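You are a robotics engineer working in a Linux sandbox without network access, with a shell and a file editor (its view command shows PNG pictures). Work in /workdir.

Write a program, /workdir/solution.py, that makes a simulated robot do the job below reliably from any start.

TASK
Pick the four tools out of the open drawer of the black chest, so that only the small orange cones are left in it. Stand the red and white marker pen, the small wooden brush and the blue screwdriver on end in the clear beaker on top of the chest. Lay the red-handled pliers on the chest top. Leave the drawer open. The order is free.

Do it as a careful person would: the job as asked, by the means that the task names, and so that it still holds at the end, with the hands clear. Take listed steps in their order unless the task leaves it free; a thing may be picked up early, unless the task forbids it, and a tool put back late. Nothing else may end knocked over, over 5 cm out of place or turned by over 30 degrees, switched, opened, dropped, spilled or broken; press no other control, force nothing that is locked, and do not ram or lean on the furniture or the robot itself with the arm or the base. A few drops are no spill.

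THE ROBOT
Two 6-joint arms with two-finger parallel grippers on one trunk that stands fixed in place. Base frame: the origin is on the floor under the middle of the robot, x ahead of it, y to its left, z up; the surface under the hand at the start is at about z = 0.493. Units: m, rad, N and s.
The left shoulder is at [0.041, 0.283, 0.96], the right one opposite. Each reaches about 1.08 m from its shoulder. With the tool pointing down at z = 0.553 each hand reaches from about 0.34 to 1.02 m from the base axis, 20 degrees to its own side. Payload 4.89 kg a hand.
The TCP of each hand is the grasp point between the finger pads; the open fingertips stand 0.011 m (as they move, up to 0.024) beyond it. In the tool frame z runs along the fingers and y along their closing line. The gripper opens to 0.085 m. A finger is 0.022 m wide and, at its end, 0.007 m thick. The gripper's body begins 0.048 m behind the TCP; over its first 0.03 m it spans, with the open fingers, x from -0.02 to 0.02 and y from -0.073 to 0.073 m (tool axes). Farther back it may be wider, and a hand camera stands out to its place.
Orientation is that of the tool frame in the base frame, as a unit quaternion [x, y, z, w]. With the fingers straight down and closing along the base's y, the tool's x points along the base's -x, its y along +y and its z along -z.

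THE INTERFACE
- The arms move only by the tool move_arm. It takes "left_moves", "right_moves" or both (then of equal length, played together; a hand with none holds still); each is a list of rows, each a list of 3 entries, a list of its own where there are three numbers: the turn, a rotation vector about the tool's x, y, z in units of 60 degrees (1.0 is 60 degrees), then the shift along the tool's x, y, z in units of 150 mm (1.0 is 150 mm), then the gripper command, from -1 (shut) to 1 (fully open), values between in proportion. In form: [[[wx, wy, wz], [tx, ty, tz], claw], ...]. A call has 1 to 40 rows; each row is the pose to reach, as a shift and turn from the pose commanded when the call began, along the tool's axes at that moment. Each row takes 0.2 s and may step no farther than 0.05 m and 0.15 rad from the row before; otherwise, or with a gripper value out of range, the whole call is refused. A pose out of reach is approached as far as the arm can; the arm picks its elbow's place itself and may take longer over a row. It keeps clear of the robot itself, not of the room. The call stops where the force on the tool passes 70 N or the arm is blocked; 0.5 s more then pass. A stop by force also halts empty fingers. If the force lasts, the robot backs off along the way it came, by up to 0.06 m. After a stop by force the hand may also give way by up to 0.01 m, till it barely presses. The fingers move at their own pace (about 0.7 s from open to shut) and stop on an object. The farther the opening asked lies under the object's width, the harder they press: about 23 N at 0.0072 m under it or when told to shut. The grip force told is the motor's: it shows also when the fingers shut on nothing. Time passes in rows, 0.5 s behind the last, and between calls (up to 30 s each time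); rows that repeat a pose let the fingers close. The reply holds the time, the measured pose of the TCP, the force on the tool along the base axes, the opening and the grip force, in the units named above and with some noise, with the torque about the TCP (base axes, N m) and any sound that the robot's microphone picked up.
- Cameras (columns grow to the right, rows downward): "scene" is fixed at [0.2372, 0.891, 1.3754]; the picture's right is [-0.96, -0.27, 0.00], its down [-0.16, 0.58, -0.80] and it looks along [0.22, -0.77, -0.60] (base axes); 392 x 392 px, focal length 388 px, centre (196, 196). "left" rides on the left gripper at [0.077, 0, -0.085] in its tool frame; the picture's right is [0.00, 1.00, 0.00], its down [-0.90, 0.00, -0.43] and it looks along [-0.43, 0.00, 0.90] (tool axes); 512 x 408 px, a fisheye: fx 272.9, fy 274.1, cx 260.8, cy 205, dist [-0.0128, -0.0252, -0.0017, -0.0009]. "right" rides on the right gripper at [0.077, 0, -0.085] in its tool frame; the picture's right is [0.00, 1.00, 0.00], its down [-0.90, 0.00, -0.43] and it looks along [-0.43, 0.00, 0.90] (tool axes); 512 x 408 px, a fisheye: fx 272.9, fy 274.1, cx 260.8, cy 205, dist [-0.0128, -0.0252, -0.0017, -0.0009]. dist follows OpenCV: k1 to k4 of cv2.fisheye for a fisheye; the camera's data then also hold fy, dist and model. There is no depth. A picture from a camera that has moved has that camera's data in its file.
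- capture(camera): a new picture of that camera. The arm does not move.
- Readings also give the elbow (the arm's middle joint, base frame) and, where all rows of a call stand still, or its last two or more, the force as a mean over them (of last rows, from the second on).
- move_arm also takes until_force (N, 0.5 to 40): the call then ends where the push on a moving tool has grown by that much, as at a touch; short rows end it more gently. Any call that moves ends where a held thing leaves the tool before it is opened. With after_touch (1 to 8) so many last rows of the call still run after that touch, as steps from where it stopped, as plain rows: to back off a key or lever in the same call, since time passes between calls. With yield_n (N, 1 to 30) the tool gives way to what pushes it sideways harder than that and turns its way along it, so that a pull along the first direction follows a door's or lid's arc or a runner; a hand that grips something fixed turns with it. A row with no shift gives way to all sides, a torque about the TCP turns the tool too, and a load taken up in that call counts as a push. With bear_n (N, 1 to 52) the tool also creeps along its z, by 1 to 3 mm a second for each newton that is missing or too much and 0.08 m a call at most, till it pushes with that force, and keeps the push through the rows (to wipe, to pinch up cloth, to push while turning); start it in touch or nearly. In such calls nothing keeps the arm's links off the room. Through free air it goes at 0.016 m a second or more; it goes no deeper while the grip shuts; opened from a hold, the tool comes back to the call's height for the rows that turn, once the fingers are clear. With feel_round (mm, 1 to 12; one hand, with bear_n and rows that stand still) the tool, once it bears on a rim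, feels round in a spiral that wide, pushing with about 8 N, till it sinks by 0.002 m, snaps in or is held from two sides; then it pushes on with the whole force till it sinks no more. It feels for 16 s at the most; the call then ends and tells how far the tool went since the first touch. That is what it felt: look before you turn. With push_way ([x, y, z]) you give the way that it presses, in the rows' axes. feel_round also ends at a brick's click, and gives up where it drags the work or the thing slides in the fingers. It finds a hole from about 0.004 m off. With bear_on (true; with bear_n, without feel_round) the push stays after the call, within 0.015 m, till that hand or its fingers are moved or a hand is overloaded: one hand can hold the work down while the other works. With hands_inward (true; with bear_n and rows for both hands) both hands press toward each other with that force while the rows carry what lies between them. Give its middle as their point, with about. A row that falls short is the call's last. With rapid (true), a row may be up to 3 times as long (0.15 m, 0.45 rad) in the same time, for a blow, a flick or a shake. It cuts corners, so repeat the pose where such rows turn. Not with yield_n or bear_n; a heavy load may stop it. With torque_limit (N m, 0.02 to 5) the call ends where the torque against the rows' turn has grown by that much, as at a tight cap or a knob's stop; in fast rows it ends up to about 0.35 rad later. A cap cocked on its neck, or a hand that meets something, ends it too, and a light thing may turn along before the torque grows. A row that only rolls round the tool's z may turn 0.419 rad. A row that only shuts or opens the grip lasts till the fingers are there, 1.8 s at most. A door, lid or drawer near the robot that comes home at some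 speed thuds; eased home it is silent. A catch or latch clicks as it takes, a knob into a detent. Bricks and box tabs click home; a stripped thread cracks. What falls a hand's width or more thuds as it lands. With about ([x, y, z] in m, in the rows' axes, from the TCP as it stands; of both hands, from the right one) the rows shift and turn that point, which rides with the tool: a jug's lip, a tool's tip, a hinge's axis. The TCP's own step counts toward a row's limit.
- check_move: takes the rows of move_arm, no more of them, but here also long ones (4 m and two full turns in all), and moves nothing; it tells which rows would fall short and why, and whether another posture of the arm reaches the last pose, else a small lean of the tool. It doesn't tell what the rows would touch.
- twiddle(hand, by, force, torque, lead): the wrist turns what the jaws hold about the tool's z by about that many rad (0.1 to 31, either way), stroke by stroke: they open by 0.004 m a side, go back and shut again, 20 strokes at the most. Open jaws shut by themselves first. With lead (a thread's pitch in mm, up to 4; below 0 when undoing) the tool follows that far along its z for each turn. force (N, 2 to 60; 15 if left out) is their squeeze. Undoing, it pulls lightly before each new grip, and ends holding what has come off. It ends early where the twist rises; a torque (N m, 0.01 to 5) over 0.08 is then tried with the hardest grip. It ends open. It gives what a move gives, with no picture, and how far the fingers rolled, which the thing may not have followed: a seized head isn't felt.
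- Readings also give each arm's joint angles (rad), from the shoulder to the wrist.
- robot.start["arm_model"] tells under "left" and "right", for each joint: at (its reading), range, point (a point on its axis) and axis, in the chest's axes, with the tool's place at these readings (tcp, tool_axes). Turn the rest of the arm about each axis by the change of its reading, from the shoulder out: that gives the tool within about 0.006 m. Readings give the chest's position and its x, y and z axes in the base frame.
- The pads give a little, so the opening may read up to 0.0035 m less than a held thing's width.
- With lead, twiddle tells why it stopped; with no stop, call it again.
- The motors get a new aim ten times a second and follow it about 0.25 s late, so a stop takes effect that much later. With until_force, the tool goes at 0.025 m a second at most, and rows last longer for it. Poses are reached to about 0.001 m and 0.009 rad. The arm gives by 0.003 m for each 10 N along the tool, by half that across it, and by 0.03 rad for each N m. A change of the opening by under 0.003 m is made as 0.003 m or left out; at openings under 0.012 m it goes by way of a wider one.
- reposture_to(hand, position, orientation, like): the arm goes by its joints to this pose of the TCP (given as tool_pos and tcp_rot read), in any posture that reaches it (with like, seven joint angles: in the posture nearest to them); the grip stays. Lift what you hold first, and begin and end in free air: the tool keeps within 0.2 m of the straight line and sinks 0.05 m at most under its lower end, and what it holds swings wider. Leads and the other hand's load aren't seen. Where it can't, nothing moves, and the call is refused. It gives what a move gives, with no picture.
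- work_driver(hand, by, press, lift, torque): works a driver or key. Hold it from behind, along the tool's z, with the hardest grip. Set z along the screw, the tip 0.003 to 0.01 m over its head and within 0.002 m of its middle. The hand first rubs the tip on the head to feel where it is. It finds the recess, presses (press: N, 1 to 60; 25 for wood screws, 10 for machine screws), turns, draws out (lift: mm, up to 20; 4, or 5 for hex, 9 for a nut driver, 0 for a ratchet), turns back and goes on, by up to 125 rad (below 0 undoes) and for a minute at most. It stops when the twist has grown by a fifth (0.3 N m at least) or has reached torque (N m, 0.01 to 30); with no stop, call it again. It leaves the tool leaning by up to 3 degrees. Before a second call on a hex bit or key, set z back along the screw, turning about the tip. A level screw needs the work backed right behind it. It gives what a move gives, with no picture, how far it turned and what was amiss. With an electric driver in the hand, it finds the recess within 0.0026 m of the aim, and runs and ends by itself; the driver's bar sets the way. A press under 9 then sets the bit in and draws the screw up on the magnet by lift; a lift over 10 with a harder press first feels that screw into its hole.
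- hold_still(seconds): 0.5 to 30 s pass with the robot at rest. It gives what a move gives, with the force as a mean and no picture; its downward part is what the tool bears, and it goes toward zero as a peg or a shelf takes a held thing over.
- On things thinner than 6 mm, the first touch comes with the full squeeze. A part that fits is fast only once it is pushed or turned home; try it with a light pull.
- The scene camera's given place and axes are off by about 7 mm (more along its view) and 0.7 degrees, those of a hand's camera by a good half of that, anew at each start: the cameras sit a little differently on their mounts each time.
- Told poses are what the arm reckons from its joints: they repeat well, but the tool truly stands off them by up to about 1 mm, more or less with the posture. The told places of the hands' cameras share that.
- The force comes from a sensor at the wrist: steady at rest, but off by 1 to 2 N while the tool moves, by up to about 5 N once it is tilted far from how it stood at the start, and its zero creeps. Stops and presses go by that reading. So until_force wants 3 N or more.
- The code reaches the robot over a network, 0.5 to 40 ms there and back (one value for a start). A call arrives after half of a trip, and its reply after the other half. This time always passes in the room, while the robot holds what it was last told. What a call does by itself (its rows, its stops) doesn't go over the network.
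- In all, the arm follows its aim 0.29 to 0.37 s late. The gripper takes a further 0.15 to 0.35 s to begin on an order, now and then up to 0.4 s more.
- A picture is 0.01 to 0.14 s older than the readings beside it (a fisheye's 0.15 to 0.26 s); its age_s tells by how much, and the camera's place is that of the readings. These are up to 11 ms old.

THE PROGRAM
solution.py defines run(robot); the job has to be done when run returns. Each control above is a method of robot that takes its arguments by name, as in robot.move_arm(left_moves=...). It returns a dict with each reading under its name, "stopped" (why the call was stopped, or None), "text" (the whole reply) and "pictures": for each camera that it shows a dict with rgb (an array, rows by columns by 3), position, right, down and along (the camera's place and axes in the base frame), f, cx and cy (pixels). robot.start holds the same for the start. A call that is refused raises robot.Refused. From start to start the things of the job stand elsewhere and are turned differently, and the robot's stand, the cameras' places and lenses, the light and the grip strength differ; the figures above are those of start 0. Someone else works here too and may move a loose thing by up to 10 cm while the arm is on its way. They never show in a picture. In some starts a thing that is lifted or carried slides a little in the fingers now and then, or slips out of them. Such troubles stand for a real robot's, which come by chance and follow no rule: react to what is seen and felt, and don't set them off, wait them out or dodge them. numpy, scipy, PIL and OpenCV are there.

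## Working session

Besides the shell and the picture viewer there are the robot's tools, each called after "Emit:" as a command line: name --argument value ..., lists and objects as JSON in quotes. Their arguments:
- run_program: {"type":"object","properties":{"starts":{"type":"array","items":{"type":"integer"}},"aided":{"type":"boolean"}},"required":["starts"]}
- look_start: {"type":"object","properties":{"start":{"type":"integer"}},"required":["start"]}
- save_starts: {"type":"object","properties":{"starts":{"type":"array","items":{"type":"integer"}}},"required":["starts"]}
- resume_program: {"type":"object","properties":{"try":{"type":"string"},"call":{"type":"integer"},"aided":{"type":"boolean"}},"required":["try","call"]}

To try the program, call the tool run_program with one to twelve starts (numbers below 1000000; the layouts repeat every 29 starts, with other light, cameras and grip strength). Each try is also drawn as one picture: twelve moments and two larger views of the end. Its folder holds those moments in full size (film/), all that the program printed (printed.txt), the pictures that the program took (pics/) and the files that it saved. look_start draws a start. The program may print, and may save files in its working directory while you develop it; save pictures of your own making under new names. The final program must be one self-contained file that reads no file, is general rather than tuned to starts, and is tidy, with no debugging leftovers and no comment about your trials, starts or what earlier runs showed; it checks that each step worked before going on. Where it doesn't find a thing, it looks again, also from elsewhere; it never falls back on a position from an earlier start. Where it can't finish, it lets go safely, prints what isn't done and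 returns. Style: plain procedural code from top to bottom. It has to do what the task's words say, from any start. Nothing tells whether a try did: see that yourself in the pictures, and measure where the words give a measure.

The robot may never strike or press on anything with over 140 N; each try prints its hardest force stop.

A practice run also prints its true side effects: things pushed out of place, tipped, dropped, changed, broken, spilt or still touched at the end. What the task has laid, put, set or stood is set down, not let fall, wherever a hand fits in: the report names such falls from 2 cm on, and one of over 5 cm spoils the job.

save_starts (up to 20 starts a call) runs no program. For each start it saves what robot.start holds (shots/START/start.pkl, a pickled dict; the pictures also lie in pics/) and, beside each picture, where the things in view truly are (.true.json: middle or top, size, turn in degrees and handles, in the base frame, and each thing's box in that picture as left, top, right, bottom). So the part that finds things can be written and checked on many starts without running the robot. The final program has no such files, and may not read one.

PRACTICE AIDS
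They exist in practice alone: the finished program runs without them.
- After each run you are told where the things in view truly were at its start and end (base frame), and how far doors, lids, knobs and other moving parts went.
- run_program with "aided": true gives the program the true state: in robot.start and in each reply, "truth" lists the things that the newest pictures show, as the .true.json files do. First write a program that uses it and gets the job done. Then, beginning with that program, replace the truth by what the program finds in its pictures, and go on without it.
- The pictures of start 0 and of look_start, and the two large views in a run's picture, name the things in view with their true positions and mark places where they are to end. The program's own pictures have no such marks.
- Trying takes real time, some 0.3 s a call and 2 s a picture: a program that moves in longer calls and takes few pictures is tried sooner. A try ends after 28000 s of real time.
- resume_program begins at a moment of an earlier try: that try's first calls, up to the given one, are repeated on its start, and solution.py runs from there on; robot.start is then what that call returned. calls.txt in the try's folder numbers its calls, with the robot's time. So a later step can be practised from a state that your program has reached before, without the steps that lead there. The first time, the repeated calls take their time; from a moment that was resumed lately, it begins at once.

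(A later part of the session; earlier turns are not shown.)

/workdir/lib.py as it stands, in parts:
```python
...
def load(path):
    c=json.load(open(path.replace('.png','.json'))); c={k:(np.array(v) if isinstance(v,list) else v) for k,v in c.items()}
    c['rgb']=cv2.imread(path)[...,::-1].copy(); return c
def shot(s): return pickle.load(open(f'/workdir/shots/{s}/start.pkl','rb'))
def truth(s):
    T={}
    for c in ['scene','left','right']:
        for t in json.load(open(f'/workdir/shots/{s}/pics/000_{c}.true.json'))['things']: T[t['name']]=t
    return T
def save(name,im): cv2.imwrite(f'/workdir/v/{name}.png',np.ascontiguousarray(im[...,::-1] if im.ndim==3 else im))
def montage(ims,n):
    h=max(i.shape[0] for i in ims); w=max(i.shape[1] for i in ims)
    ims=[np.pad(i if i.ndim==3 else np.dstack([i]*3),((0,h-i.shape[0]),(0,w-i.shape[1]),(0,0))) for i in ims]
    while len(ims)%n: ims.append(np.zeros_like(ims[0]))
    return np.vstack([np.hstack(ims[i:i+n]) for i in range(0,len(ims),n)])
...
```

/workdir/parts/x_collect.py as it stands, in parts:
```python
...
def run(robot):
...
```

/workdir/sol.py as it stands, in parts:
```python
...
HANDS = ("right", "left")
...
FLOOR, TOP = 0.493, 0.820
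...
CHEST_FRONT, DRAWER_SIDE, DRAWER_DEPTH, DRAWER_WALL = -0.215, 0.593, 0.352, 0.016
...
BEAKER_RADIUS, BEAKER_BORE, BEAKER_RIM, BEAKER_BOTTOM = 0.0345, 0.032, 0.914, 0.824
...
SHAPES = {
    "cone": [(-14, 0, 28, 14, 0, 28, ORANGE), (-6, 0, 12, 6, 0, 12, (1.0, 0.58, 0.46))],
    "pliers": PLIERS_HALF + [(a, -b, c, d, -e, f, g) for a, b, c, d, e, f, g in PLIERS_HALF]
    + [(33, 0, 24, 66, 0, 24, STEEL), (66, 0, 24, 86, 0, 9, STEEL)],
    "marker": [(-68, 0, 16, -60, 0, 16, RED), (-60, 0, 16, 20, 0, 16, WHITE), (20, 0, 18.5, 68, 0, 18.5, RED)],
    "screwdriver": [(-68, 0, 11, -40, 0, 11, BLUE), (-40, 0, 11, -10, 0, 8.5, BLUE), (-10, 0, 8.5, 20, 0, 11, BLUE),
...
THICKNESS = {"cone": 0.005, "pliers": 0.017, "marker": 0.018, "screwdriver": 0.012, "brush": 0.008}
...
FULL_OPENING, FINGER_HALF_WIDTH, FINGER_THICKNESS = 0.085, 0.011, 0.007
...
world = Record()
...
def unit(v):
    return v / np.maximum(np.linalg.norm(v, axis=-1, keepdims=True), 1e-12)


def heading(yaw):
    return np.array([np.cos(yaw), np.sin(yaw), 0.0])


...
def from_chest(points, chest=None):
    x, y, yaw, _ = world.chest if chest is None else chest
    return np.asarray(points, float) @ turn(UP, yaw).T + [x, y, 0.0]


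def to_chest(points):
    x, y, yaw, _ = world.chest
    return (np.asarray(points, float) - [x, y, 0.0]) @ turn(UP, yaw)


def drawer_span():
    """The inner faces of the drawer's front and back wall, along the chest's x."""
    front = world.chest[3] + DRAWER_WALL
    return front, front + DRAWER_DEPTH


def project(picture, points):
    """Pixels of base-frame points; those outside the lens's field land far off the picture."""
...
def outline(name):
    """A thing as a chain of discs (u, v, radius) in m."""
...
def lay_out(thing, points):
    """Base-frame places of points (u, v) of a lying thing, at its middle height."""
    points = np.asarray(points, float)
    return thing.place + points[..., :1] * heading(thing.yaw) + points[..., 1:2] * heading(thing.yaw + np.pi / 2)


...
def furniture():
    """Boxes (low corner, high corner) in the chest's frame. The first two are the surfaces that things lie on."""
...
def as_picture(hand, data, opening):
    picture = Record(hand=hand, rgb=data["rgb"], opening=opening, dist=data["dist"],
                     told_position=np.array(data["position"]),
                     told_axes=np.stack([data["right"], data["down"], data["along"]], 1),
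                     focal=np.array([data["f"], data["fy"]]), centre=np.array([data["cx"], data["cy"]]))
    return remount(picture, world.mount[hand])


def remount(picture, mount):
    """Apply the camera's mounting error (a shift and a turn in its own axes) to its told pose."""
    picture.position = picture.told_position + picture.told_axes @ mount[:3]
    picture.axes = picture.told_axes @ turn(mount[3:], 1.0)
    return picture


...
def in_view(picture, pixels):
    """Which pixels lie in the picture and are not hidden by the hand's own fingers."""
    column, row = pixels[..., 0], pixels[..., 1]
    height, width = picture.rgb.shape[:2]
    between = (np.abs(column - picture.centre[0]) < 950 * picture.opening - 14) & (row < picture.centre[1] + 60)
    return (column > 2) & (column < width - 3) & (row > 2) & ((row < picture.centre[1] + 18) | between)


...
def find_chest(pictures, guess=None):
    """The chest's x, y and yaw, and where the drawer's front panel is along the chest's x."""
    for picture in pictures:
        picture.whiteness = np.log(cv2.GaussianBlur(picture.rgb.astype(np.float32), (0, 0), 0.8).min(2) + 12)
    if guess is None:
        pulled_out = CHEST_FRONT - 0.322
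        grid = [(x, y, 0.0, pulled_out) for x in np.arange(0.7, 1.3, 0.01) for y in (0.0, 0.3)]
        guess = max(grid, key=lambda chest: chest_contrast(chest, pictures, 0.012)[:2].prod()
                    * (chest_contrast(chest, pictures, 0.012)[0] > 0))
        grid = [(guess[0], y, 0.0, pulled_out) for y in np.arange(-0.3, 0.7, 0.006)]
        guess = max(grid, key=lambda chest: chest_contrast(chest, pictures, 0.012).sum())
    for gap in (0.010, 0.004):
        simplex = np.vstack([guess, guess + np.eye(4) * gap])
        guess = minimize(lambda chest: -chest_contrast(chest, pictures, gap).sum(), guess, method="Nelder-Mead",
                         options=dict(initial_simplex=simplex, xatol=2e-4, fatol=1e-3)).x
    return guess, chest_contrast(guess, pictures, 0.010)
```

Emit:
run_program --starts '[0,3,6,8,16,24]' --aided true

```text
start 0: the program ran to its end; ended at 92 s after 43 calls; force stops 0; side effects: none; picture: runs/005_start0/film.png
truly, at the start (base frame, m): precision screwdriver middle [0.418, -0.185, 0.5], turned -90.0 degrees; lab beaker middle [0.818, -0.336, 0.867], turned -98.0 degrees; dusting brush middle [0.51, 0.355, 0.498], turned 50.0 degrees; marker pen middle [0.4, 0.177, 0.502], turned -102.0 degrees; pliers middle [0.599, 0.071, 0.501], turned -36.0 degrees; black chest top top [0.855, 0.255, 0.82], turned -90.0 degrees
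truly, at the end (base frame, m): precision screwdriver middle [0.418, -0.185, 0.5], turned -90.0 degrees; lab beaker middle [0.818, -0.336, 0.867], turned -98.0 degrees; dusting brush middle [0.51, 0.355, 0.498], turned 50.0 degrees; marker pen middle [0.4, 0.177, 0.502], turned -102.0 degrees; pliers middle [0.599, 0.071, 0.501], turned -36.0 degrees; black chest top top [0.855, 0.255, 0.82], turned -90.0 degrees; track cone middle [0.479, -0.005, 0.512], turned -38.0 degrees; track cone middle [0.479, -0.065, 0.512], turned -25.0 degrees; track cone middle [0.479, 0.055, 0.512], turned -51.0 degrees; track cone middle [0.409, -0.005, 0.512], turned -77.0 degrees; track cone middle [0.409, -0.065, 0.512], turned -64.0 degrees; track cone middle [0.409, 0.055, 0.512], turned -90.0 degrees; screwdriver swivel top middle [0.48, -0.185, 0.5], turned to 0.0 degrees (shut 0.0, open 360.0); size triple-zero cross bit middle [0.359, -0.185, 0.5], turned -90.0 degrees; second black chest drawer middle [0.447, 0.255, 0.526], slid to 0.34 (shut 0.0, open 0.343); top black chest drawer middle [0.788, 0.255, 0.695], slid to 0.0 (shut 0.0, open 0.343)
truly, parts that move: top black chest drawer slides from 0 (shut) to 343 (open) mm: 0 at the start, 0 to 0 on the way, 0 at the end; second black chest drawer slides from 0 (shut) to 343 (open) mm: 340 at the start, 340 to 340 on the way, 340 at the end; screwdriver swivel top turns from 0 (shut) to 360 (open) degrees: 0 at the start, 0 to 0 on the way, 0 at the end
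top1 right [ 0.738 -0.197  1.166] 8.2
top2 right [0.739 0.003 1.166] 11.9
beaker right [ 0.775 -0.323  1.026] 16.3
survey right [ 0.57  -0.046  0.82 ] 21.1
c1 right [ 0.45  -0.07   0.621] 27.1
c2 right [0.389 0.007 0.7  ] 39.6
c3 right [0.45  0.098 0.591] 46.2
c4 right [ 0.505 -0.006  0.606] 52.0
survey left [0.57  0.354 0.82 ] 62.6
c1 left [ 0.45  -0.035  0.633] 67.6
c2 left [ 0.389 -0.018  0.7  ] 73.0
c3 left [0.45  0.098 0.591] 85.7
c4 left [ 0.505 -0.006  0.606] 91.5

start 3: the program ran to its end; ended at 97 s after 43 calls; force stops 0; side effects: none; picture: runs/005_start3/film.png
truly, at the start (base frame, m): precision screwdriver middle [0.618, -0.185, 0.5], turned -90.0 degrees; lab beaker middle [0.933, -0.331, 0.867], turned 134.0 degrees; dusting brush middle [0.778, 0.213, 0.498], turned 84.0 degrees; marker pen middle [0.612, 0.157, 0.502], turned 176.0 degrees; pliers middle [0.668, -0.126, 0.501], turned 174.0 degrees; black chest top top [1.055, 0.255, 0.82], turned -90.0 degrees
truly, at the end (base frame, m): precision screwdriver middle [0.618, -0.185, 0.5], turned -90.0 degrees; lab beaker middle [0.933, -0.331, 0.867], turned 134.0 degrees; dusting brush middle [0.778, 0.213, 0.498], turned 84.0 degrees; marker pen middle [0.612, 0.157, 0.502], turned 176.0 degrees; pliers middle [0.668, -0.126, 0.501], turned 174.0 degrees; black chest top top [1.055, 0.255, 0.82], turned -90.0 degrees; track cone middle [0.679, -0.005, 0.512], turned -38.0 degrees; track cone middle [0.679, -0.065, 0.512], turned -25.0 degrees; track cone middle [0.679, 0.055, 0.512], turned -51.0 degrees; track cone middle [0.609, -0.005, 0.512], turned -77.0 degrees; track cone middle [0.609, -0.065, 0.512], turned -64.0 degrees; track cone middle [0.609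, 0.055, 0.512], turned -90.0 degrees; screwdriver swivel top middle [0.68, -0.185, 0.5], turned to 0.0 degrees (shut 0.0, open 360.0); size triple-zero cross bit middle [0.559, -0.185, 0.5], turned -90.0 degrees; second black chest drawer middle [0.647, 0.255, 0.526], slid to 0.34 (shut 0.0, open 0.343); top black chest drawer middle [0.988, 0.255, 0.695], slid to 0.0 (shut 0.0, open 0.343)
truly, parts that move: top black chest drawer slides from 0 (shut) to 343 (open) mm: 0 at the start, 0 to 0 on the way, 0 at the end; second black chest drawer slides from 0 (shut) to 343 (open) mm: 340 at the start, 340 to 340 on the way, 340 at the end; screwdriver swivel top turns from 0 (shut) to 360 (open) degrees: 0 at the start, 0 to 0 on the way, 0 at the end
top1 right [ 0.938 -0.201  1.166] 10.6
top2 right [ 8.890e-01 -1.000e-03  1.144e+00] 14.9
beaker right [ 0.913 -0.325  1.031] 20.2
survey right [ 0.77 -0.05  0.82] 24.9
c1 right [ 0.65  -0.074  0.621] 30.7
c2 right [0.589 0.003 0.7  ] 43.5
c3 right [0.65  0.094 0.591] 50.1
c4 right [ 0.705 -0.01   0.606] 56.0
survey left [0.771 0.35  0.82 ] 67.4
c1 left [ 0.65  -0.039  0.633] 72.4
c2 left [ 0.589 -0.022  0.7  ] 77.8
c3 left [0.65  0.094 0.591] 90.9
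c4 left [ 0.705 -0.01   0.606] 96.9

start 6: the program ran to its end; ended at 92 s after 43 calls; force stops 0; side effects: none; picture: runs/005_start6/film.png
truly, at the start (base frame, m): precision screwdriver middle [0.618, -0.185, 0.5], turned -90.0 degrees; lab beaker middle [0.984, 0.069, 0.867], turned 117.0 degrees; dusting brush middle [0.84, 0.055, 0.498], turned 88.0 degrees; marker pen middle [0.606, 0.17, 0.502], turned -8.0 degrees; pliers middle [0.823, -0.127, 0.501], turned -76.0 degrees; black chest top top [1.055, 0.255, 0.82], turned -90.0 degrees
truly, at the end (base frame, m): precision screwdriver middle [0.618, -0.185, 0.5], turned -90.0 degrees; lab beaker middle [0.984, 0.069, 0.867], turned 117.0 degrees; dusting brush middle [0.84, 0.055, 0.498], turned 88.0 degrees; marker pen middle [0.606, 0.17, 0.502], turned -8.0 degrees; pliers middle [0.823, -0.127, 0.501], turned -76.0 degrees; black chest top top [1.055, 0.255, 0.82], turned -90.0 degrees; track cone middle [0.679, -0.005, 0.512], turned -38.0 degrees; track cone middle [0.679, -0.065, 0.512], turned -25.0 degrees; track cone middle [0.679, 0.055, 0.512], turned -51.0 degrees; track cone middle [0.609, -0.005, 0.512], turned -77.0 degrees; track cone middle [0.609, -0.065, 0.512], turned -64.0 degrees; track cone middle [0.609, 0.055, 0.512], turned -90.0 degrees; screwdriver swivel top middle [0.68, -0.185, 0.5], turned to 0.0 degrees (shut 0.0, open 360.0); size triple-zero cross bit middle [0.559, -0.185, 0.5], turned -90.0 degrees; second black chest drawer middle [0.647, 0.255, 0.526], slid to 0.34 (shut 0.0, open 0.343); top black chest drawer middle [0.988, 0.255, 0.695], slid to 0.0 (shut 0.0, open 0.343)
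truly, parts that move: top black chest drawer slides from 0 (shut) to 343 (open) mm: 0 at the start, 0 to 0 on the way, 0 at the end; second black chest drawer slides from 0 (shut) to 343 (open) mm: 340 at the start, 340 to 340 on the way, 340 at the end; screwdriver swivel top turns from 0 (shut) to 360 (open) degrees: 0 at the start, 0 to 0 on the way, 0 at the end
top1 right [ 0.939 -0.196  1.166] 9.8
top2 right [0.889 0.004 1.144] 13.2
beaker right [0.939 0.069 1.026] 16.3
survey right [ 0.77  -0.046  0.82 ] 20.3
c1 right [ 0.65  -0.071  0.621] 26.1
c2 right [0.589 0.006 0.7  ] 38.8
c3 right [0.65  0.097 0.591] 45.4
c4 right [ 0.705 -0.007  0.606] 51.1
survey left [0.769 0.354 0.82 ] 62.5
c1 left [ 0.65  -0.035  0.633] 67.5
c2 left [ 0.589 -0.019  0.7  ] 72.9
c3 left [0.65  0.097 0.591] 86.0
c4 left [ 0.705 -0.007  0.606] 92.0

start 8: the program ran to its end; ended at 93 s after 43 calls; force stops 0; side effects: none; picture: runs/005_start8/film.png
truly, at the start (base frame, m): precision screwdriver middle [0.618, -0.235, 0.5], turned -90.0 degrees; lab beaker middle [0.884, -0.3, 0.867], turned 20.0 degrees; dusting brush middle [0.608, 0.285, 0.498], turned 154.0 degrees; marker pen middle [0.545, 0.113, 0.502], turned -91.0 degrees; pliers middle [0.774, 0.071, 0.501], turned -114.0 degrees; black chest top top [1.055, 0.205, 0.82], turned -90.0 degrees
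truly, at the end (base frame, m): precision screwdriver middle [0.618, -0.235, 0.5], turned -90.0 degrees; lab beaker middle [0.884, -0.3, 0.867], turned 20.0 degrees; dusting brush middle [0.608, 0.285, 0.498], turned 154.0 degrees; marker pen middle [0.545, 0.113, 0.502], turned -91.0 degrees; pliers middle [0.774, 0.071, 0.501], turned -114.0 degrees; black chest top top [1.055, 0.205, 0.82], turned -90.0 degrees; track cone middle [0.679, -0.055, 0.512], turned -38.0 degrees; track cone middle [0.679, 0.005, 0.512], turned -51.0 degrees; track cone middle [0.679, -0.115, 0.512], turned -25.0 degrees; track cone middle [0.609, -0.055, 0.512], turned -77.0 degrees; track cone middle [0.609, 0.005, 0.512], turned -90.0 degrees; track cone middle [0.609, -0.115, 0.512], turned -64.0 degrees; screwdriver swivel top middle [0.68, -0.235, 0.5], turned to 0.0 degrees (shut 0.0, open 360.0); size triple-zero cross bit middle [0.559, -0.235, 0.5], turned -90.0 degrees; second black chest drawer middle [0.647, 0.205, 0.526], slid to 0.34 (shut 0.0, open 0.343); top black chest drawer middle [0.988, 0.205, 0.695], slid to 0.0 (shut 0.0, open 0.343)
truly, parts that move: screwdriver swivel top turns from 0 (shut) to 360 (open) degrees: 0 at the start, 0 to 0 on the way, 0 at the end; top black chest drawer slides from 0 (shut) to 343 (open) mm: 0 at the start, 0 to 0 on the way, 0 at the end; second black chest drawer slides from 0 (shut) to 343 (open) mm: 340 at the start, 340 to 340 on the way, 340 at the end
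top1 right [ 0.934 -0.244  1.166] 9.6
top2 right [ 0.885 -0.044  1.144] 13.1
beaker right [ 0.913 -0.3    1.03 ] 17.1
survey right [ 0.765 -0.093  0.82 ] 21.3
c1 right [ 0.646 -0.118  0.621] 27.1
c2 right [ 0.585 -0.041  0.7  ] 39.9
c3 right [0.646 0.051 0.591] 46.5
c4 right [ 0.701 -0.053  0.606] 52.3
survey left [0.766 0.307 0.82 ] 63.7
c1 left [ 0.646 -0.082  0.633] 68.8
c2 left [ 0.585 -0.066  0.7  ] 74.2
c3 left [0.646 0.051 0.591] 87.3
c4 left [ 0.701 -0.053  0.606] 93.3

start 16: the program ran to its end; ended at 94 s after 43 calls; force stops 0; side effects: none; picture: runs/005_start16/film.png
truly, at the start (base frame, m): precision screwdriver middle [0.618, -0.135, 0.5], turned -90.0 degrees; lab beaker middle [0.941, -0.065, 0.867], turned 18.0 degrees; dusting brush middle [0.815, 0.261, 0.498], turned -124.0 degrees; marker pen middle [0.599, 0.249, 0.502], turned -54.0 degrees; pliers middle [0.851, -0.116, 0.501], turned 77.0 degrees; black chest top top [1.055, 0.305, 0.82], turned -90.0 degrees
truly, at the end (base frame, m): precision screwdriver middle [0.618, -0.135, 0.5], turned -90.0 degrees; lab beaker middle [0.941, -0.065, 0.867], turned 18.0 degrees; dusting brush middle [0.815, 0.261, 0.498], turned -124.0 degrees; marker pen middle [0.599, 0.249, 0.502], turned -54.0 degrees; pliers middle [0.851, -0.116, 0.501], turned 77.0 degrees; black chest top top [1.055, 0.305, 0.82], turned -90.0 degrees; track cone middle [0.679, 0.045, 0.512], turned -38.0 degrees; track cone middle [0.679, 0.105, 0.512], turned -51.0 degrees; track cone middle [0.679, -0.015, 0.512], turned -25.0 degrees; track cone middle [0.609, 0.045, 0.512], turned -77.0 degrees; track cone middle [0.609, 0.105, 0.512], turned -90.0 degrees; track cone middle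 [0.609, -0.015, 0.512], turned -64.0 degrees; screwdriver swivel top middle [0.68, -0.135, 0.5], turned to 0.0 degrees (shut 0.0, open 360.0); size triple-zero cross bit middle [0.559, -0.135, 0.5], turned -90.0 degrees; second black chest drawer middle [0.647, 0.305, 0.526], slid to 0.34 (shut 0.0, open 0.343); top black chest drawer middle [0.988, 0.305, 0.695], slid to 0.0 (shut 0.0, open 0.343)
truly, parts that move: top black chest drawer slides from 0 (shut) to 343 (open) mm: 0 at the start, 0 to 0 on the way, 0 at the end; second black chest drawer slides from 0 (shut) to 343 (open) mm: 340 at the start, 340 to 340 on the way, 340 at the end; screwdriver swivel top turns from 0 (shut) to 360 (open) degrees: 0 at the start, 0 to 0 on the way, 0 at the end; third black chest drawer slides from 0 (shut) to 343 (open) mm: 0 at the start, 0 to 0 on the way, 0 at the end
top1 right [ 0.884 -0.145  1.144] 10.0
top2 right [0.884 0.055 1.144] 13.5
beaker right [ 0.92  -0.065  1.031] 16.9
survey right [0.765 0.005 0.82 ] 20.9
c1 right [ 0.645 -0.02   0.621] 27.0
c2 right [0.584 0.057 0.7  ] 39.9
c3 right [0.645 0.149 0.591] 46.5
c4 right [0.7   0.045 0.606] 52.6
survey left [0.765 0.405 0.82 ] 64.4
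c1 left [0.645 0.016 0.633] 69.6
c2 left [0.584 0.032 0.7  ] 75.1
c3 left [0.645 0.149 0.591] 88.1
c4 left [0.7   0.045 0.606] 94.2

start 24: the program ran to its end; ended at 92 s after 43 calls; force stops 0; side effects: none; picture: runs/005_start24/film.png
truly, at the start (base frame, m): precision screwdriver middle [0.668, -0.135, 0.5], turned -90.0 degrees; lab beaker middle [0.939, -0.234, 0.867], turned -142.0 degrees; dusting brush middle [0.856, 0.189, 0.498], turned 154.0 degrees; marker pen middle [0.644, 0.236, 0.502], turned -53.0 degrees; pliers middle [0.857, -0.125, 0.501], turned 96.0 degrees; black chest top top [1.105, 0.305, 0.82], turned -90.0 degrees
truly, at the end (base frame, m): precision screwdriver middle [0.668, -0.135, 0.5], turned -90.0 degrees; lab beaker middle [1.028, -0.245, 0.867], turned -142.0 degrees; dusting brush middle [0.856, 0.189, 0.498], turned 154.0 degrees; marker pen middle [0.644, 0.236, 0.502], turned -53.0 degrees; pliers middle [0.857, -0.125, 0.501], turned 96.0 degrees; black chest top top [1.105, 0.305, 0.82], turned -90.0 degrees; track cone middle [0.729, 0.045, 0.512], turned -38.0 degrees; track cone middle [0.729, -0.015, 0.512], turned -25.0 degrees; track cone middle [0.729, 0.105, 0.512], turned -51.0 degrees; track cone middle [0.659, 0.045, 0.512], turned -77.0 degrees; track cone middle [0.659, -0.015, 0.512], turned -64.0 degrees; track cone middle [0.659, 0.105, 0.512], turned -90.0 degrees; screwdriver swivel top middle [0.73, -0.135, 0.5], turned to 0.0 degrees (shut 0.0, open 360.0); size triple-zero cross bit middle [0.609, -0.135, 0.5], turned -90.0 degrees; second black chest drawer middle [0.697, 0.305, 0.526], slid to 0.34 (shut 0.0, open 0.343); top black chest drawer middle [1.038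, 0.305, 0.695], slid to 0.0 (shut 0.0, open 0.343)
truly, parts that move: screwdriver swivel top turns from 0 (shut) to 360 (open) degrees: 0 at the start, 0 to 0 on the way, 0 at the end; top black chest drawer slides from 0 (shut) to 343 (open) mm: 0 at the start, 0 to 0 on the way, 0 at the end; second black chest drawer slides from 0 (shut) to 343 (open) mm: 340 at the start, 340 to 340 on the way, 340 at the end
top1 right [ 0.935 -0.148  1.144] 9.3
top2 right [0.89  0.052 1.113] 12.6
beaker right [ 0.943 -0.234  1.033] 16.8
survey right [0.816 0.003 0.82 ] 21.1
c1 right [ 0.697 -0.022  0.621] 26.8
c2 right [0.636 0.055 0.7  ] 39.4
c3 right [0.697 0.128 0.608] 45.3
c4 right [0.752 0.043 0.606] 51.0
survey left [0.817 0.403 0.82 ] 62.9
c1 left [0.697 0.014 0.633] 67.8
c2 left [0.636 0.03  0.7  ] 73.2
c3 left [0.697 0.147 0.591] 86.1
c4 left [0.752 0.043 0.606] 92.1
```

```bash
cd /workdir; python3 -c "
from lib import *
import glob
ims=[]
for s,idx in [(0,[0,2,4]),(6,[1,2,6]),(24,[1,2,3]),(8,[2,8,7])]:
    fs=[f for f in sorted(glob.glob(f'runs/005_start{s}/pics/*.png')) if '000_' not in f]
    for i in idx:
        im=load(fs[i])['rgb']; cv2.putText(im,f'{s} {i}',(5,20),0,0.6,(255,255,0),2); ims.append(im[:290])
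save('a',montage(ims,3))
"
```

```text
(no output)
```

View /workdir/v/a.png

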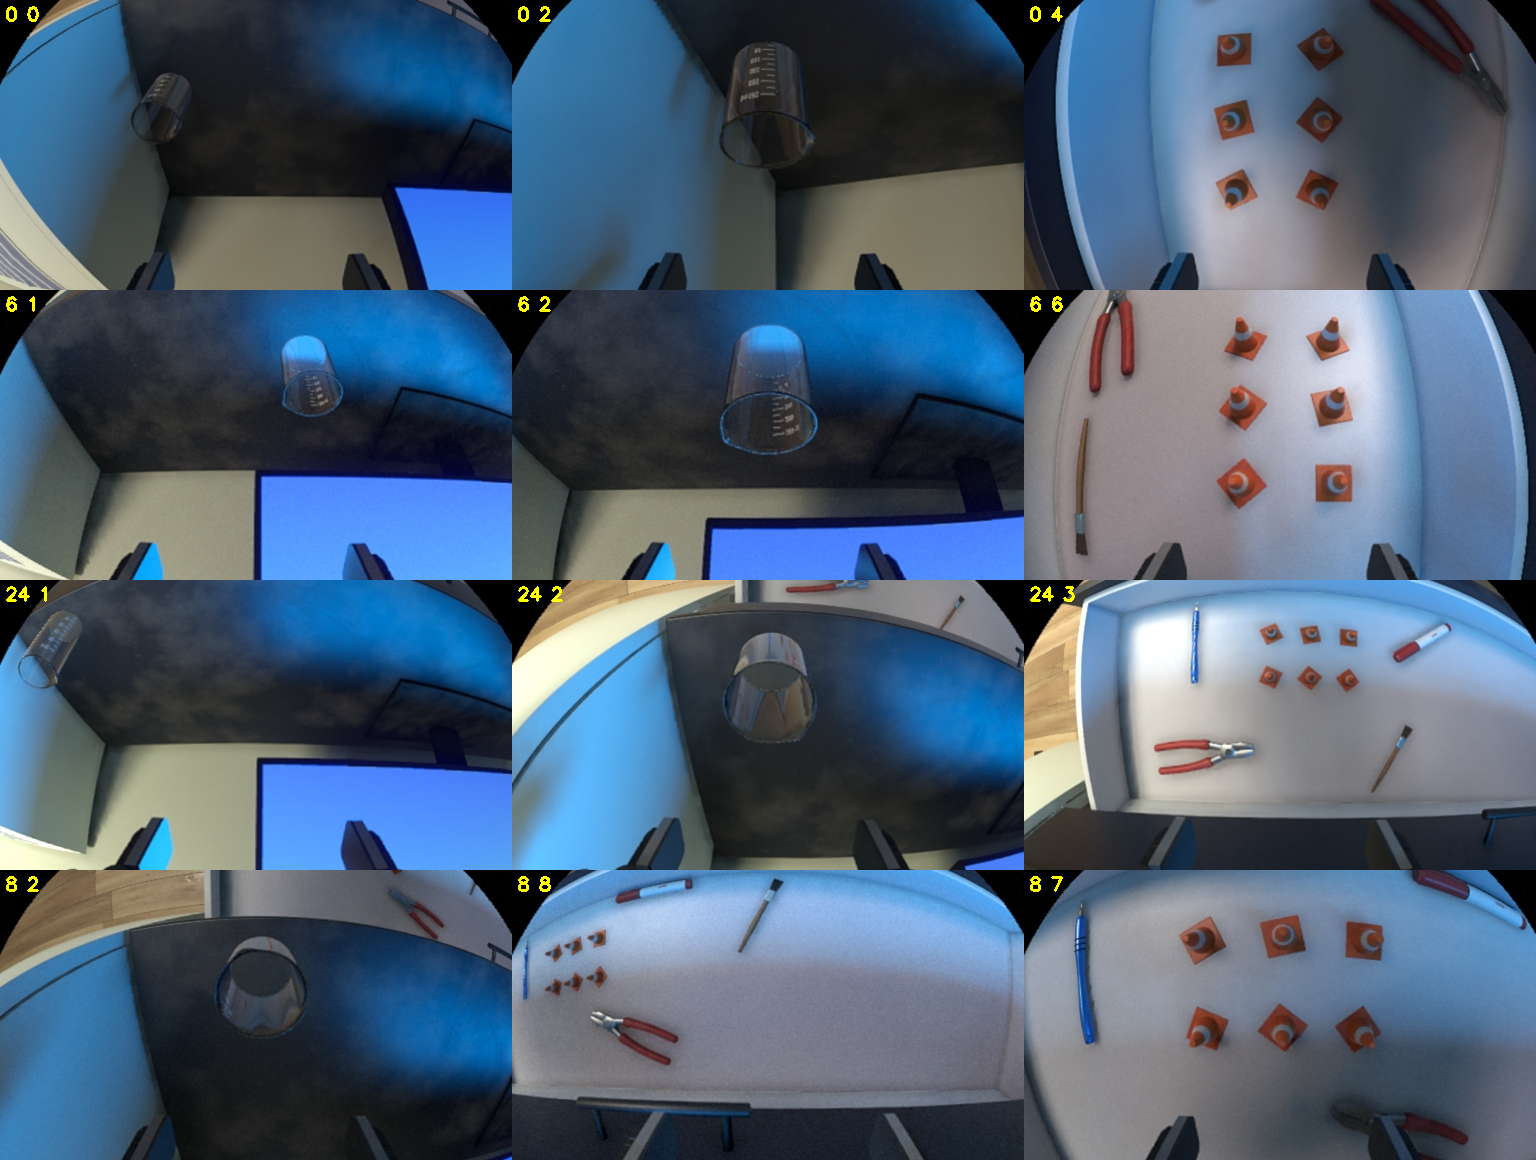

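```bash
cd /workdir; cat > parts/3b_things.py <<'E'
def plan_view(picture, height, low, high, cell):
    """The picture laid flat on a level plane, rows along the chest's x; and which cells the camera sees."""
    local = np.stack(np.meshgrid(np.arange(low[0], high[0], cell), np.arange(low[1], high[1], cell), height,
                                 indexing="ij"), -1)[:, :, 0]
    pixels = project(picture, from_chest(local)).astype(np.float32)
    eye = to_chest(picture.position)
    blur = max(0.4, 0.4 * cell * picture.focal[0] / (eye[2] - height))
    image = cv2.remap(cv2.GaussianBlur(picture.rgb, (0, 0), blur), pixels[..., 0], pixels[..., 1], cv2.INTER_LINEAR,
                      borderMode=cv2.BORDER_REPLICATE)
    seen = in_view(picture, pixels)
    for corner, far_corner in furniture()[2:]:
        with np.errstate(divide="ignore", invalid="ignore"):
            a, b = (corner - eye) / (local - eye), (far_corner - eye) / (local - eye)
        enters, leaves = np.minimum(a, b).max(-1), np.maximum(a, b).min(-1)
        seen &= ~((enters < leaves) & (leaves > 0) & (enters < 1 - 0.03 / (eye[2] - height)))
    return image, seen


def contrast_view(picture, surface, height, low, high, cell):
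    """A plan view as its difference from the bare surface, in units of the drawer floor's white."""
    image, seen = plan_view(picture, surface + height, low, high, cell)
    bare = cv2.medianBlur(image, int(0.035 / cell) * 2 + 1).astype(np.float32)
    contrast = np.clip((image - bare) / (bare + 4), -1, 0.3)
    return contrast * seen[..., None], seen.astype(np.float32)


def paint(name, u, v):
    """A thing's contrast at points (u, v) in mm, and whether they lie on it or just around it."""
    contrast, around = np.zeros(u.shape + (3,), np.float32), np.zeros(u.shape, bool)
    for u0, v0, w0, u1, v1, w1, colour in SHAPES[name]:
        share = np.clip((u - u0) / (u1 - u0), 0, 1)
        outside = np.maximum(np.abs(v - v0 - share * (v1 - v0)) - (w0 + share * (w1 - w0)) / 2,
                             np.maximum(u0 - u, u - u1))
        cover = np.clip(0.5 - outside / 2, 0, 1)[..., None].astype(np.float32)
        contrast += cover * (np.float32(colour) - 1 - contrast)
        around |= outside < 6
    return contrast, around


def rough_matches(name, contrast, seen, low, cell, count):
    """The best few (x, y, yaw) in the chest's frame at which a thing's pattern fits a contrast view."""
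    half = int((0.028 if name == "cone" else 0.096) / cell)
    x, y = np.mgrid[-half:half + 1, -half:half + 1] * cell * 1000
    padded, energy, visible = [cv2.copyMakeBorder(m, half, half, half, half, cv2.BORDER_CONSTANT)
                               for m in (contrast, (contrast ** 2).sum(2), seen)]
    yaws = np.radians(np.arange(0, 90, 22.5) if name == "cone" else np.arange(0, 360, 8))
    scores = []
    for yaw in yaws:
        pattern, around = paint(name, x * np.cos(yaw) + y * np.sin(yaw), y * np.cos(yaw) - x * np.sin(yaw))
        own = (pattern ** 2).sum(2)
        shared = cv2.matchTemplate(padded, pattern, cv2.TM_CCORR)
        there = cv2.matchTemplate(energy, around.astype(np.float32), cv2.TM_CCORR)
        expected = 0.6 * cv2.matchTemplate(visible, own, cv2.TM_CCORR) + 0.4 * own.sum()
        scores.append(2 * shared / (there + expected))
    best, which = np.max(scores, 0), np.argmax(scores, 0)
    matches = []
    while len(matches) < count and best.max() > 0.4:
        row, column = np.unravel_index(best.argmax(), best.shape)
        matches.append((low[0] + row * cell, low[1] + column * cell, yaws[which[row, column]]))
        cv2.circle(best, (int(column), int(row)), int(0.03 / cell), 0, -1)
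    return matches


def fine_match(name, picture, surface, guess):
    """Fit a thing's pattern closely; the score is 1 for a perfect likeness."""
    half, cell = (0.06 if name == "cone" else 0.12), 0.001
    low = np.array(guess[:2]) - half
    contrast, seen = contrast_view(picture, surface, THICKNESS[name] / 2, low, low + 2 * half, cell)
    layers = np.dstack([contrast, seen])
    u, v = np.mgrid[-95:96, -35:36].astype(np.float32)
    pattern, around = paint(name, u, v)
    u, v, pattern = u[around][None], v[around][None], pattern[around]
    own = (pattern ** 2).sum(1)

    def likeness(pose):
        row, column, yaw = pose[0], pose[1], pose[2] / 50
        there = cv2.remap(layers, np.float32(column + u * np.sin(yaw) + v * np.cos(yaw)),
                          np.float32(row + u * np.cos(yaw) - v * np.sin(yaw)), cv2.INTER_LINEAR)[0]
        visible = own @ there[:, 3]
        score = 2 * (there[:, :3] * pattern).sum() / ((there[:, :3] ** 2).sum() + 0.9 * visible + 0.1 * own.sum())
        return score, visible / own.sum()

    fits = []
    for flip in (0.0,) if name in ("cone", "pliers", "marker") else (0.0, np.pi):
        first = np.array([half / cell, half / cell, (guess[2] + flip) * 50])
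        fits.append(minimize(lambda pose: -likeness(pose)[0], first, method="Nelder-Mead",
                             options=dict(initial_simplex=np.vstack([first, first + 3 * np.eye(3)]), xatol=0.05)))
    pose = min(fits, key=lambda fit: fit.fun).x
    place = from_chest([*(low + pose[:2] * cell), surface + THICKNESS[name] / 2])
    score, share = likeness(pose)
    return Record(name=name, place=place, yaw=pose[2] / 50 + world.chest[2], surface=surface, score=score, seen=share)


def overlap(one, other):
    discs, others = outline(one.name), outline(other.name)
    apart = np.linalg.norm(lay_out(one, discs)[:, None, :2] - lay_out(other, others)[None, :, :2], axis=2)
    return (apart < discs[:, 2, None] + others[:, 2] - 0.005).sum() > 2


def spot(picture, surface=FLOOR):
    """The tools and cones that a picture shows lying on a surface."""
    front, back = drawer_span()
    low, high = np.array([front - 0.015, -DRAWER_SIDE - 0.015]), np.array([back + 0.015, DRAWER_SIDE + 0.015])
    eye, cell = to_chest(picture.position), 0.003
    sight = 1.4 * (eye[2] - surface)
    low[1], high[1] = max(low[1], eye[1] - sight), min(high[1], eye[1] + sight)
    contrast, seen = contrast_view(picture, surface, 0.005, low, high, cell)
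    candidates = [fine_match(name, picture, surface, guess) for name in SHAPES if name not in world.stood
                  for guess in rough_matches(name, contrast, seen, low, cell, 8 if name == "cone" else 2)]
    things = []
    for thing in sorted(candidates, key=lambda thing: -thing.score):
        taken = any(overlap(thing, other) or thing.name == other.name != "cone" for other in things)
        if thing.score > 0.3 and not taken:
            things.append(thing)
    return things


def fit_mount(pictures, cones):
    """The camera's mounting error, and the cones' places, that make all its pictures of the cones agree."""
    sightings = []
    for picture in pictures:
        for index, cone in enumerate(cones):
            ray = unit(picture.position - cone.place)
            seen = fine_match("cone", picture, FLOOR, (*to_chest(cone.place)[:2], cone.yaw - world.chest[2]))
            if ray[2] > 0.85 and seen.score > 0.7 and seen.seen > 0.99:
                sightings.append((picture, index, project(picture, seen.place)))
    if len(sightings) < 10:
        return None
    first = np.concatenate([world.mount[pictures[0].hand]] + [cone.place[:2] for cone in cones])

    def misfit(values):
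        for picture in pictures:
            remount(picture, values[:6])
        errors = [project(picture, [*values[6 + 2 * i:8 + 2 * i], cones[i].place[2]]) - pixel
                  for picture, i, pixel in sightings]
        return np.concatenate(errors + [values[:6] / np.repeat([0.006, 0.01], 3), (values - first)[6:] / 0.05])

    fit = least_squares(misfit, first, loss="soft_l1", f_scale=0.5, x_scale=0.003)
    error = np.median(np.abs(misfit(fit.x)[:2 * len(sightings)]))
    return Record(mount=fit.x[:6], places=fit.x[6:].reshape(-1, 2), error=error, count=len(sightings))


def rim_scores(picture, low, high, cell):
    """For each place on the chest top, how much a thin ring at the height of the beaker's rim stands out."""
    border = int(BEAKER_RADIUS / cell) + 2
    image, seen = plan_view(picture, BEAKER_RIM, low - border * cell, high + border * cell, cell)
    width = max(0.0011, 1.1 * np.linalg.norm(from_chest([*(low + high) / 2, BEAKER_RIM]) - picture.position)
                / picture.focal[0]) / cell
    image = cv2.GaussianBlur(np.log(image.astype(np.float32) + 20), (0, 0), width)
    xx, xy, yy = [cv2.Sobel(image, -1, dx, dy) * seen[..., None] * width ** 2 for dx, dy in ((0, 2), (1, 1), (2, 0))]
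    rows, columns = image.shape[0] - 2 * border, image.shape[1] - 2 * border
    total = np.zeros((rows, columns), np.float32)
    angles = np.linspace(0, np.pi, 32, endpoint=False)
    for angle in angles:
        c, s = float(np.cos(angle)), float(np.sin(angle))
        across, along = c * c * xx + 2 * c * s * xy + s * s * yy, s * s * xx - 2 * c * s * xy + c * c * yy
        ridge = np.tanh((np.abs(across) - 1.5 * np.abs(along)).mean(2) / 0.15)
        for side in (-BEAKER_RADIUS / cell, BEAKER_RADIUS / cell):
            shift = np.float32([[1, 0, -border - side * s], [0, 1, -border - side * c]])
            total += cv2.warpAffine(ridge, shift, (columns, rows))
    return total / (2 * len(angles))


def find_rim(pictures, low, high):
    """The beaker's middle within bounds in the chest's frame, its score, and the best score elsewhere."""
    cell = 0.001
    scores = np.mean([rim_scores(picture, np.array(low), np.array(high), cell) for picture in pictures], 0)
    scores = cv2.GaussianBlur(scores, (0, 0), 0.7)
    row, column = np.unravel_index(scores.argmax(), scores.shape)
    best = scores[row, column]
    cv2.circle(scores, (int(column), int(row)), 12, 0, -1)
    return from_chest([low[0] + row * cell, low[1] + column * cell, BEAKER_RIM]), best, scores.max()


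E
cat > off.py <<'E'
import subprocess; subprocess.run('cat parts/[0-8]*.py > sol.py',shell=True,cwd='/workdir')
from lib import shot,truth,load,save,montage,gamma
import numpy as np,time,glob,cv2,sys
import sol
from sol import *
def init(s):
    d=shot(s%29); world.mount={h:np.zeros(6) for h in HANDS}; world.reading=d
    world.base={h:np.add(d['arm_model'][h]['point'][0],d['chest position']) for h in HANDS}
    world.asked = {h: FULL_OPENING for h in HANDS}
    world.cones, world.lying, world.held, world.stood, world.beaker = [], {}, {}, [], None
    world.chest=np.array([*truth(s%29)['black chest top']['top'][:2],0,-0.537])
def pic(f,opening=0.085):
    return as_picture('left' if 'left' in f.split('/')[-1] else 'right',load(f),opening)
NAMES={'pliers':'pliers','marker':'marker pen','brush':'dusting brush','screwdriver':'precision screwdriver'}
def err(s,t):
    if t.name=='cone': return ''
    T=truth(s%29)[NAMES[t.name]]; yaw=np.radians(180 if t.name=='screwdriver' else T['yaw']); d=t.place-T['centre']
    return f"({d@heading(yaw)*1000:.1f},{d@heading(yaw+np.pi/2)*1000:.1f},{(np.degrees(t.yaw-yaw)+180)%360-180:.1f})"
E
cat > t2.py <<'E'
from off import *
for s in [0,3,6,8,16,24]:
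    init(s); fs=[f for f in sorted(glob.glob(f'runs/005_start{s}/pics/*.png')) if '000_' not in f]
    P=[pic(f) for f in fs]; t0=time.time()
    th=spot(P[3]); cones=[t for t in th if t.name=='cone' and t.score>0.7]; t1=time.time()
    for hand,ps in [('right',P[3:8]),('left',P[8:13])]:
        f=fit_mount(ps,cones); world.mount[hand]=f.mount
        e=(f.places-world.chest[:2]-[-0.446,-0.32]+[0.035,0.03])%[0.07,0.06]-[0.035,0.03]
        print(s,hand,(f.mount[:3]*1000).round(1),np.degrees(f.mount[3:]).round(2),round(f.error,2),f.count,(e.mean(0)*1000).round(1))
    P=[pic(f) for f in fs]
    c,q=find_chest([P[3],P[8],P[5],P[10]],world.chest); print('  chest',((c-world.chest)*1000).round(1),round(t1-t0,1))
    for i in (3,8): print('  ',' '.join(f'{t.name[:4]}:{t.score:.2f}{err(s,t)}' for t in spot(P[i])))
    b=truth(s)['lab beaker']['centre']; out=[]
    for ps in ([P[0]],[P[1]],P[:2],[P[2]]):
        p,a,o=find_rim(ps,(-0.19,-0.62),(0.19,0.05)); out.append(f'{((p-b)[:2]*1000).round(1)} {a:.2f}/{o:.2f}')
    print('  beaker',*out)
E
python3 t2.py
```

```text
0 right [ 0.6 -3.  -6.8] [-0.22  0.25  0.18] 0.06 28 [0.  0.4]
0 left [-0.9  0.7 -2.7] [0.16 0.02 0.01] 0.07 22 [0.7 0.1]
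  chest [ 0.1  4.2 -1.1  6. ] 20.2
   cone:0.94 cone:0.93 cone:0.93 cone:0.93 cone:0.91 cone:0.91 scre:0.86(-10.6,-1.5,179.8) brus:0.86(2.2,-3.6,-0.0) mark:0.85(-4.1,2.2,-0.0) plie:0.80(0.5,6.0,-0.4)
   brus:0.91(0.9,-0.4,0.5) cone:0.84 mark:0.84(88.8,2.3,179.5) cone:0.83 cone:0.81 cone:0.80 cone:0.80 cone:0.80 scre:0.79(-14.5,-6.7,179.9) plie:0.75(-1.7,16.2,4.3)
  beaker [-2.  0.] 0.47/0.25 [-4.  0.] 0.52/0.24 [-4.  0.] 0.47/0.17 [-1. -3.] 0.52/0.16
3 right [ 1.6 -3.4  2.2] [-0.24  0.13  0.28] 0.16 28 [-0.3  0.2]
3 left [ 0.8 -0.3 -4.1] [0.18 0.04 0.03] 0.17 22 [-0.1  0.8]
  chest [0.2 1.9 4.2 4.7] 19.9
   cone:0.93 cone:0.93 cone:0.93 cone:0.93 cone:0.91 cone:0.90 brus:0.90(1.2,-0.6,-0.3) scre:0.88(-11.3,-0.3,179.7) mark:0.87(0.5,-0.0,-0.3) plie:0.82(0.2,6.0,-2.5)
   brus:0.90(-1.2,1.3,-0.3) cone:0.84 cone:0.83 cone:0.82 cone:0.80 cone:0.80 plie:0.79(1.8,2.9,-3.8) mark:0.79(91.9,2.1,-176.6) cone:0.75
  beaker [1. 1.] 0.53/0.22 [-3.  2.] 0.33/0.23 [1. 2.] 0.40/0.14 [-0.  3.] 0.58/0.16
6 right [ 4.6 -0.3  1. ] [ 0.13 -0.    0.03] 0.08 28 [0.8 0.2]
6 left [ 2.9 -0.6  1.2] [-0.07  0.01  0.  ] 0.11 21 [0.1 1. ]
  chest [1.2 2.  0.8 2.8] 12.2
   cone:0.94 cone:0.94 cone:0.94 cone:0.93 brus:0.92(0.9,-0.6,-0.1) cone:0.91 cone:0.91 scre:0.86(-13.5,-0.6,179.9) mark:0.85(-2.4,2.3,-1.8) plie:0.84(0.1,9.8,2.1)
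   brus:0.90(0.5,0.6,-0.1) cone:0.85 plie:0.85(-4.5,7.7,0.6) cone:0.85 cone:0.83 cone:0.82 cone:0.81 cone:0.80 mark:0.78(-2.4,-2.1,3.9)
  beaker [0. 1.] 0.62/0.28 [1. 2.] 0.63/0.26 [0. 2.] 0.62/0.21 [2. 1.] 0.59/0.21
8 right [ 0.6  0.9 -7.1] [-0.02  0.05  0.04] 0.12 29 [ 0.2 -0.1]
8 left [-0.7  5.6  8.5] [ 0.12 -0.07 -0.03] 0.1 23 [ 1.1 -0.9]
  chest [1.8 3.5 1.  3. ] 11.8
   cone:0.94 cone:0.94 cone:0.93 cone:0.93 cone:0.92 cone:0.91 brus:0.89(0.2,-0.3,-0.4) plie:0.88(-0.6,8.1,-0.1) scre:0.86(-12.3,-1.5,179.9) cone:0.80
   brus:0.89(0.3,-0.4,-0.3) cone:0.85 cone:0.84 cone:0.83 cone:0.83 cone:0.81 cone:0.81 cone:0.81 plie:0.79(0.2,9.7,2.5) scre:0.64(86.5,-371.1,-91.4)
  beaker [2. 4.] 0.51/0.23 [-0.  1.] 0.52/0.29 [2. 4.] 0.48/0.13 [-0. -0.] 0.66/0.29
16 right [ 2.2 -1.5  1.4] [ 0.05 -0.05 -0.07] 0.09 28 [0.1 0.3]
16 left [ 0.7  4.1 -1.4] [ 0.01 -0.12 -0.03] 0.09 22 [0.3 0.5]
  chest [ 1.7  2.9 -0.6  3.5] 15.9
   cone:0.95 cone:0.95 cone:0.95 cone:0.94 cone:0.93 brus:0.93(-0.6,-0.1,-0.2) cone:0.92 scre:0.87(-12.5,-0.5,179.9) mark:0.87(-5.9,1.3,-0.5) plie:0.83(-0.6,8.0,-0.4)
   brus:0.92(1.2,-0.9,-0.1) cone:0.84 cone:0.83 cone:0.82 cone:0.82 plie:0.81(1.2,13.1,1.0) cone:0.80 cone:0.79 mark:0.75(-0.1,-2.0,3.3)
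  beaker [3. 1.] 0.46/0.19 [2. 0.] 0.48/0.22 [3. 1.] 0.47/0.12 [ 1. -1.] 0.47/0.20
24 right [ 1.7  4.8 -7.9] [ 0.38  0.04 -0.2 ] 0.12 30 [0.6 0.3]
24 left [ 0.8 -0.1  0.3] [-0.03  0.09  0.04] 0.06 22 [0.1 0.9]
  chest [ 1.1  2.8 -0.9  2. ] 11.7
   cone:0.95 cone:0.94 cone:0.94 cone:0.93 cone:0.92 cone:0.92 brus:0.89(-2.3,0.8,-0.3) scre:0.87(-12.4,-1.6,179.3) mark:0.86(-2.9,3.4,-0.7) plie:0.84(-2.1,7.1,-2.5)
   plie:0.88(2.2,10.3,-1.2) brus:0.87(2.3,0.7,0.0) cone:0.84 cone:0.82 cone:0.82 cone:0.82 cone:0.80 cone:0.79 mark:0.76(-1.7,-3.0,3.6)
  beaker [1. 1.] 0.50/0.24 [-5.  1.] 0.27/0.24 [0. 1.] 0.32/0.13 [ 1. -0.] 0.58/0.18
```

```bash
cd /workdir; cat > t3.py <<'E'
from off import *
import pickle
acc={n:[] for n in NAMES}; M={}
for s in [0,3,6,8,16,24]:
    init(s); fs=[f for f in sorted(glob.glob(f'runs/005_start{s}/pics/*.png')) if '000_' not in f]
    P=[pic(f) for f in fs]
    cones=[Record(name='cone',place=from_chest([x,y,FLOOR+0.0025]),yaw=np.radians(a)) for x,ys in [(-0.446,[(-0.32,-64),(-0.26,-77),(-0.2,-90)]),(-0.376,[(-0.32,-25),(-0.26,-38),(-0.2,-51)])] for y,a in ys]
    for hand,ps in [('right',P[3:8]),('left',P[8:13])]: world.mount[hand]=fit_mount(ps,cones).mount
    M[s]=dict(world.mount)
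    P=[pic(f) for f in fs]
    for n in NAMES:
        T=truth(s)[NAMES[n]]; yaw=np.radians(180 if n=='screwdriver' else T['yaw']); c=np.array(T['centre'])
        for p in P[3:]:
            if unit(p.position-c)[2]<0.8: continue
            low=to_chest(c)[:2]-0.12
            C,S=contrast_view(p,FLOOR,THICKNESS[n]/2,low,low+0.24,0.001)
            v,u=np.mgrid[45:-30:-0.25,-95:95:0.25]
            o=cv2.remap(np.dstack([C,S]),np.float32(120+u*np.sin(yaw)+v*np.cos(yaw)),np.float32(120+u*np.cos(yaw)-v*np.sin(yaw)),cv2.INTER_CUBIC)
            if o[100:260,100:-100,3].mean()>0.6: acc[n].append(o)
pickle.dump(M,open('mounts.pkl','wb'))
ims=[]
for n in NAMES:
    a=np.sum(acc[n],0); a=a[...,:3]/np.maximum(a[...,3:],0.1); print(n,len(acc[n]))
    if n!='pliers':
        print(' '.join(f'{u}:'+','.join(f'{1+x:.1f}' for x in a[170:190,(u+95)*4].mean(0)) for u in range(-72,76,6)))
    o=np.clip((a+1)*190,0,255).astype(np.uint8)
    for i in range(20,o.shape[1],40): o[::6,i]=0; cv2.putText(o,f'{i//4-95}',(i,12),0,0.35,(255,0,0))
    for i in range(20,o.shape[0],40): o[i,::6]=0; cv2.putText(o,f'{45-i//4}',(0,i),0,0.35,(255,0,0))
    ims.append(o)
save('a',montage(ims,2))
E
python3 t3.py
```

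```text
pliers 19
marker 23
-72:0.9,0.7,0.7 -66:0.9,0.6,0.5 -60:1.2,1.0,1.0 -54:1.3,1.2,1.1 -48:1.2,1.2,1.1 -42:1.2,1.2,1.1 -36:1.2,1.2,1.1 -30:1.2,1.1,1.0 -24:1.2,1.1,1.0 -18:1.2,1.1,1.1 -12:1.2,1.2,1.1 -6:1.2,1.2,1.1 0:1.2,1.2,1.1 6:1.2,1.2,1.1 12:1.2,1.2,1.1 18:0.9,0.7,0.7 24:0.9,0.4,0.4 30:1.0,0.4,0.4 36:1.0,0.4,0.4 42:1.0,0.4,0.4 48:1.0,0.4,0.4 54:1.0,0.4,0.4 60:1.0,0.4,0.4 66:0.8,0.4,0.4 72:0.9,0.8,0.8
brush 10
-72:1.0,1.0,1.0 -66:0.9,0.8,0.8 -60:0.7,0.6,0.6 -54:0.6,0.6,0.5 -48:0.6,0.5,0.5 -42:0.6,0.5,0.5 -36:0.6,0.5,0.5 -30:0.7,0.5,0.5 -24:0.7,0.6,0.5 -18:0.7,0.6,0.5 -12:0.7,0.5,0.5 -6:0.7,0.5,0.5 0:0.7,0.6,0.5 6:0.7,0.6,0.5 12:0.7,0.6,0.5 18:0.7,0.6,0.5 24:0.6,0.7,0.7 30:0.7,0.9,1.1 36:0.7,0.9,1.1 42:0.7,0.9,0.9 48:0.3,0.3,0.3 54:0.3,0.3,0.2 60:0.3,0.3,0.2 66:0.7,0.7,0.7 72:1.0,1.0,1.0
screwdriver 18
-72:1.0,1.0,0.9 -66:0.7,0.8,1.0 -60:0.3,0.6,1.0 -54:0.2,0.6,1.1 -48:0.2,0.6,1.0 -42:0.3,0.6,1.0 -36:0.4,0.7,1.0 -30:0.4,0.7,1.0 -24:0.4,0.7,1.0 -18:0.4,0.7,1.0 -12:0.4,0.7,1.0 -6:0.4,0.7,0.9 0:0.4,0.7,0.9 6:0.3,0.6,0.9 12:0.3,0.6,0.9 18:0.3,0.6,0.9 24:0.3,0.5,0.8 30:0.4,0.6,0.8 36:0.4,0.6,0.8 42:0.5,0.7,1.0 48:0.6,0.8,1.0 54:0.5,0.7,1.0 60:1.2,1.1,1.0 66:1.0,0.9,0.8 72:0.9,0.9,0.9
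```

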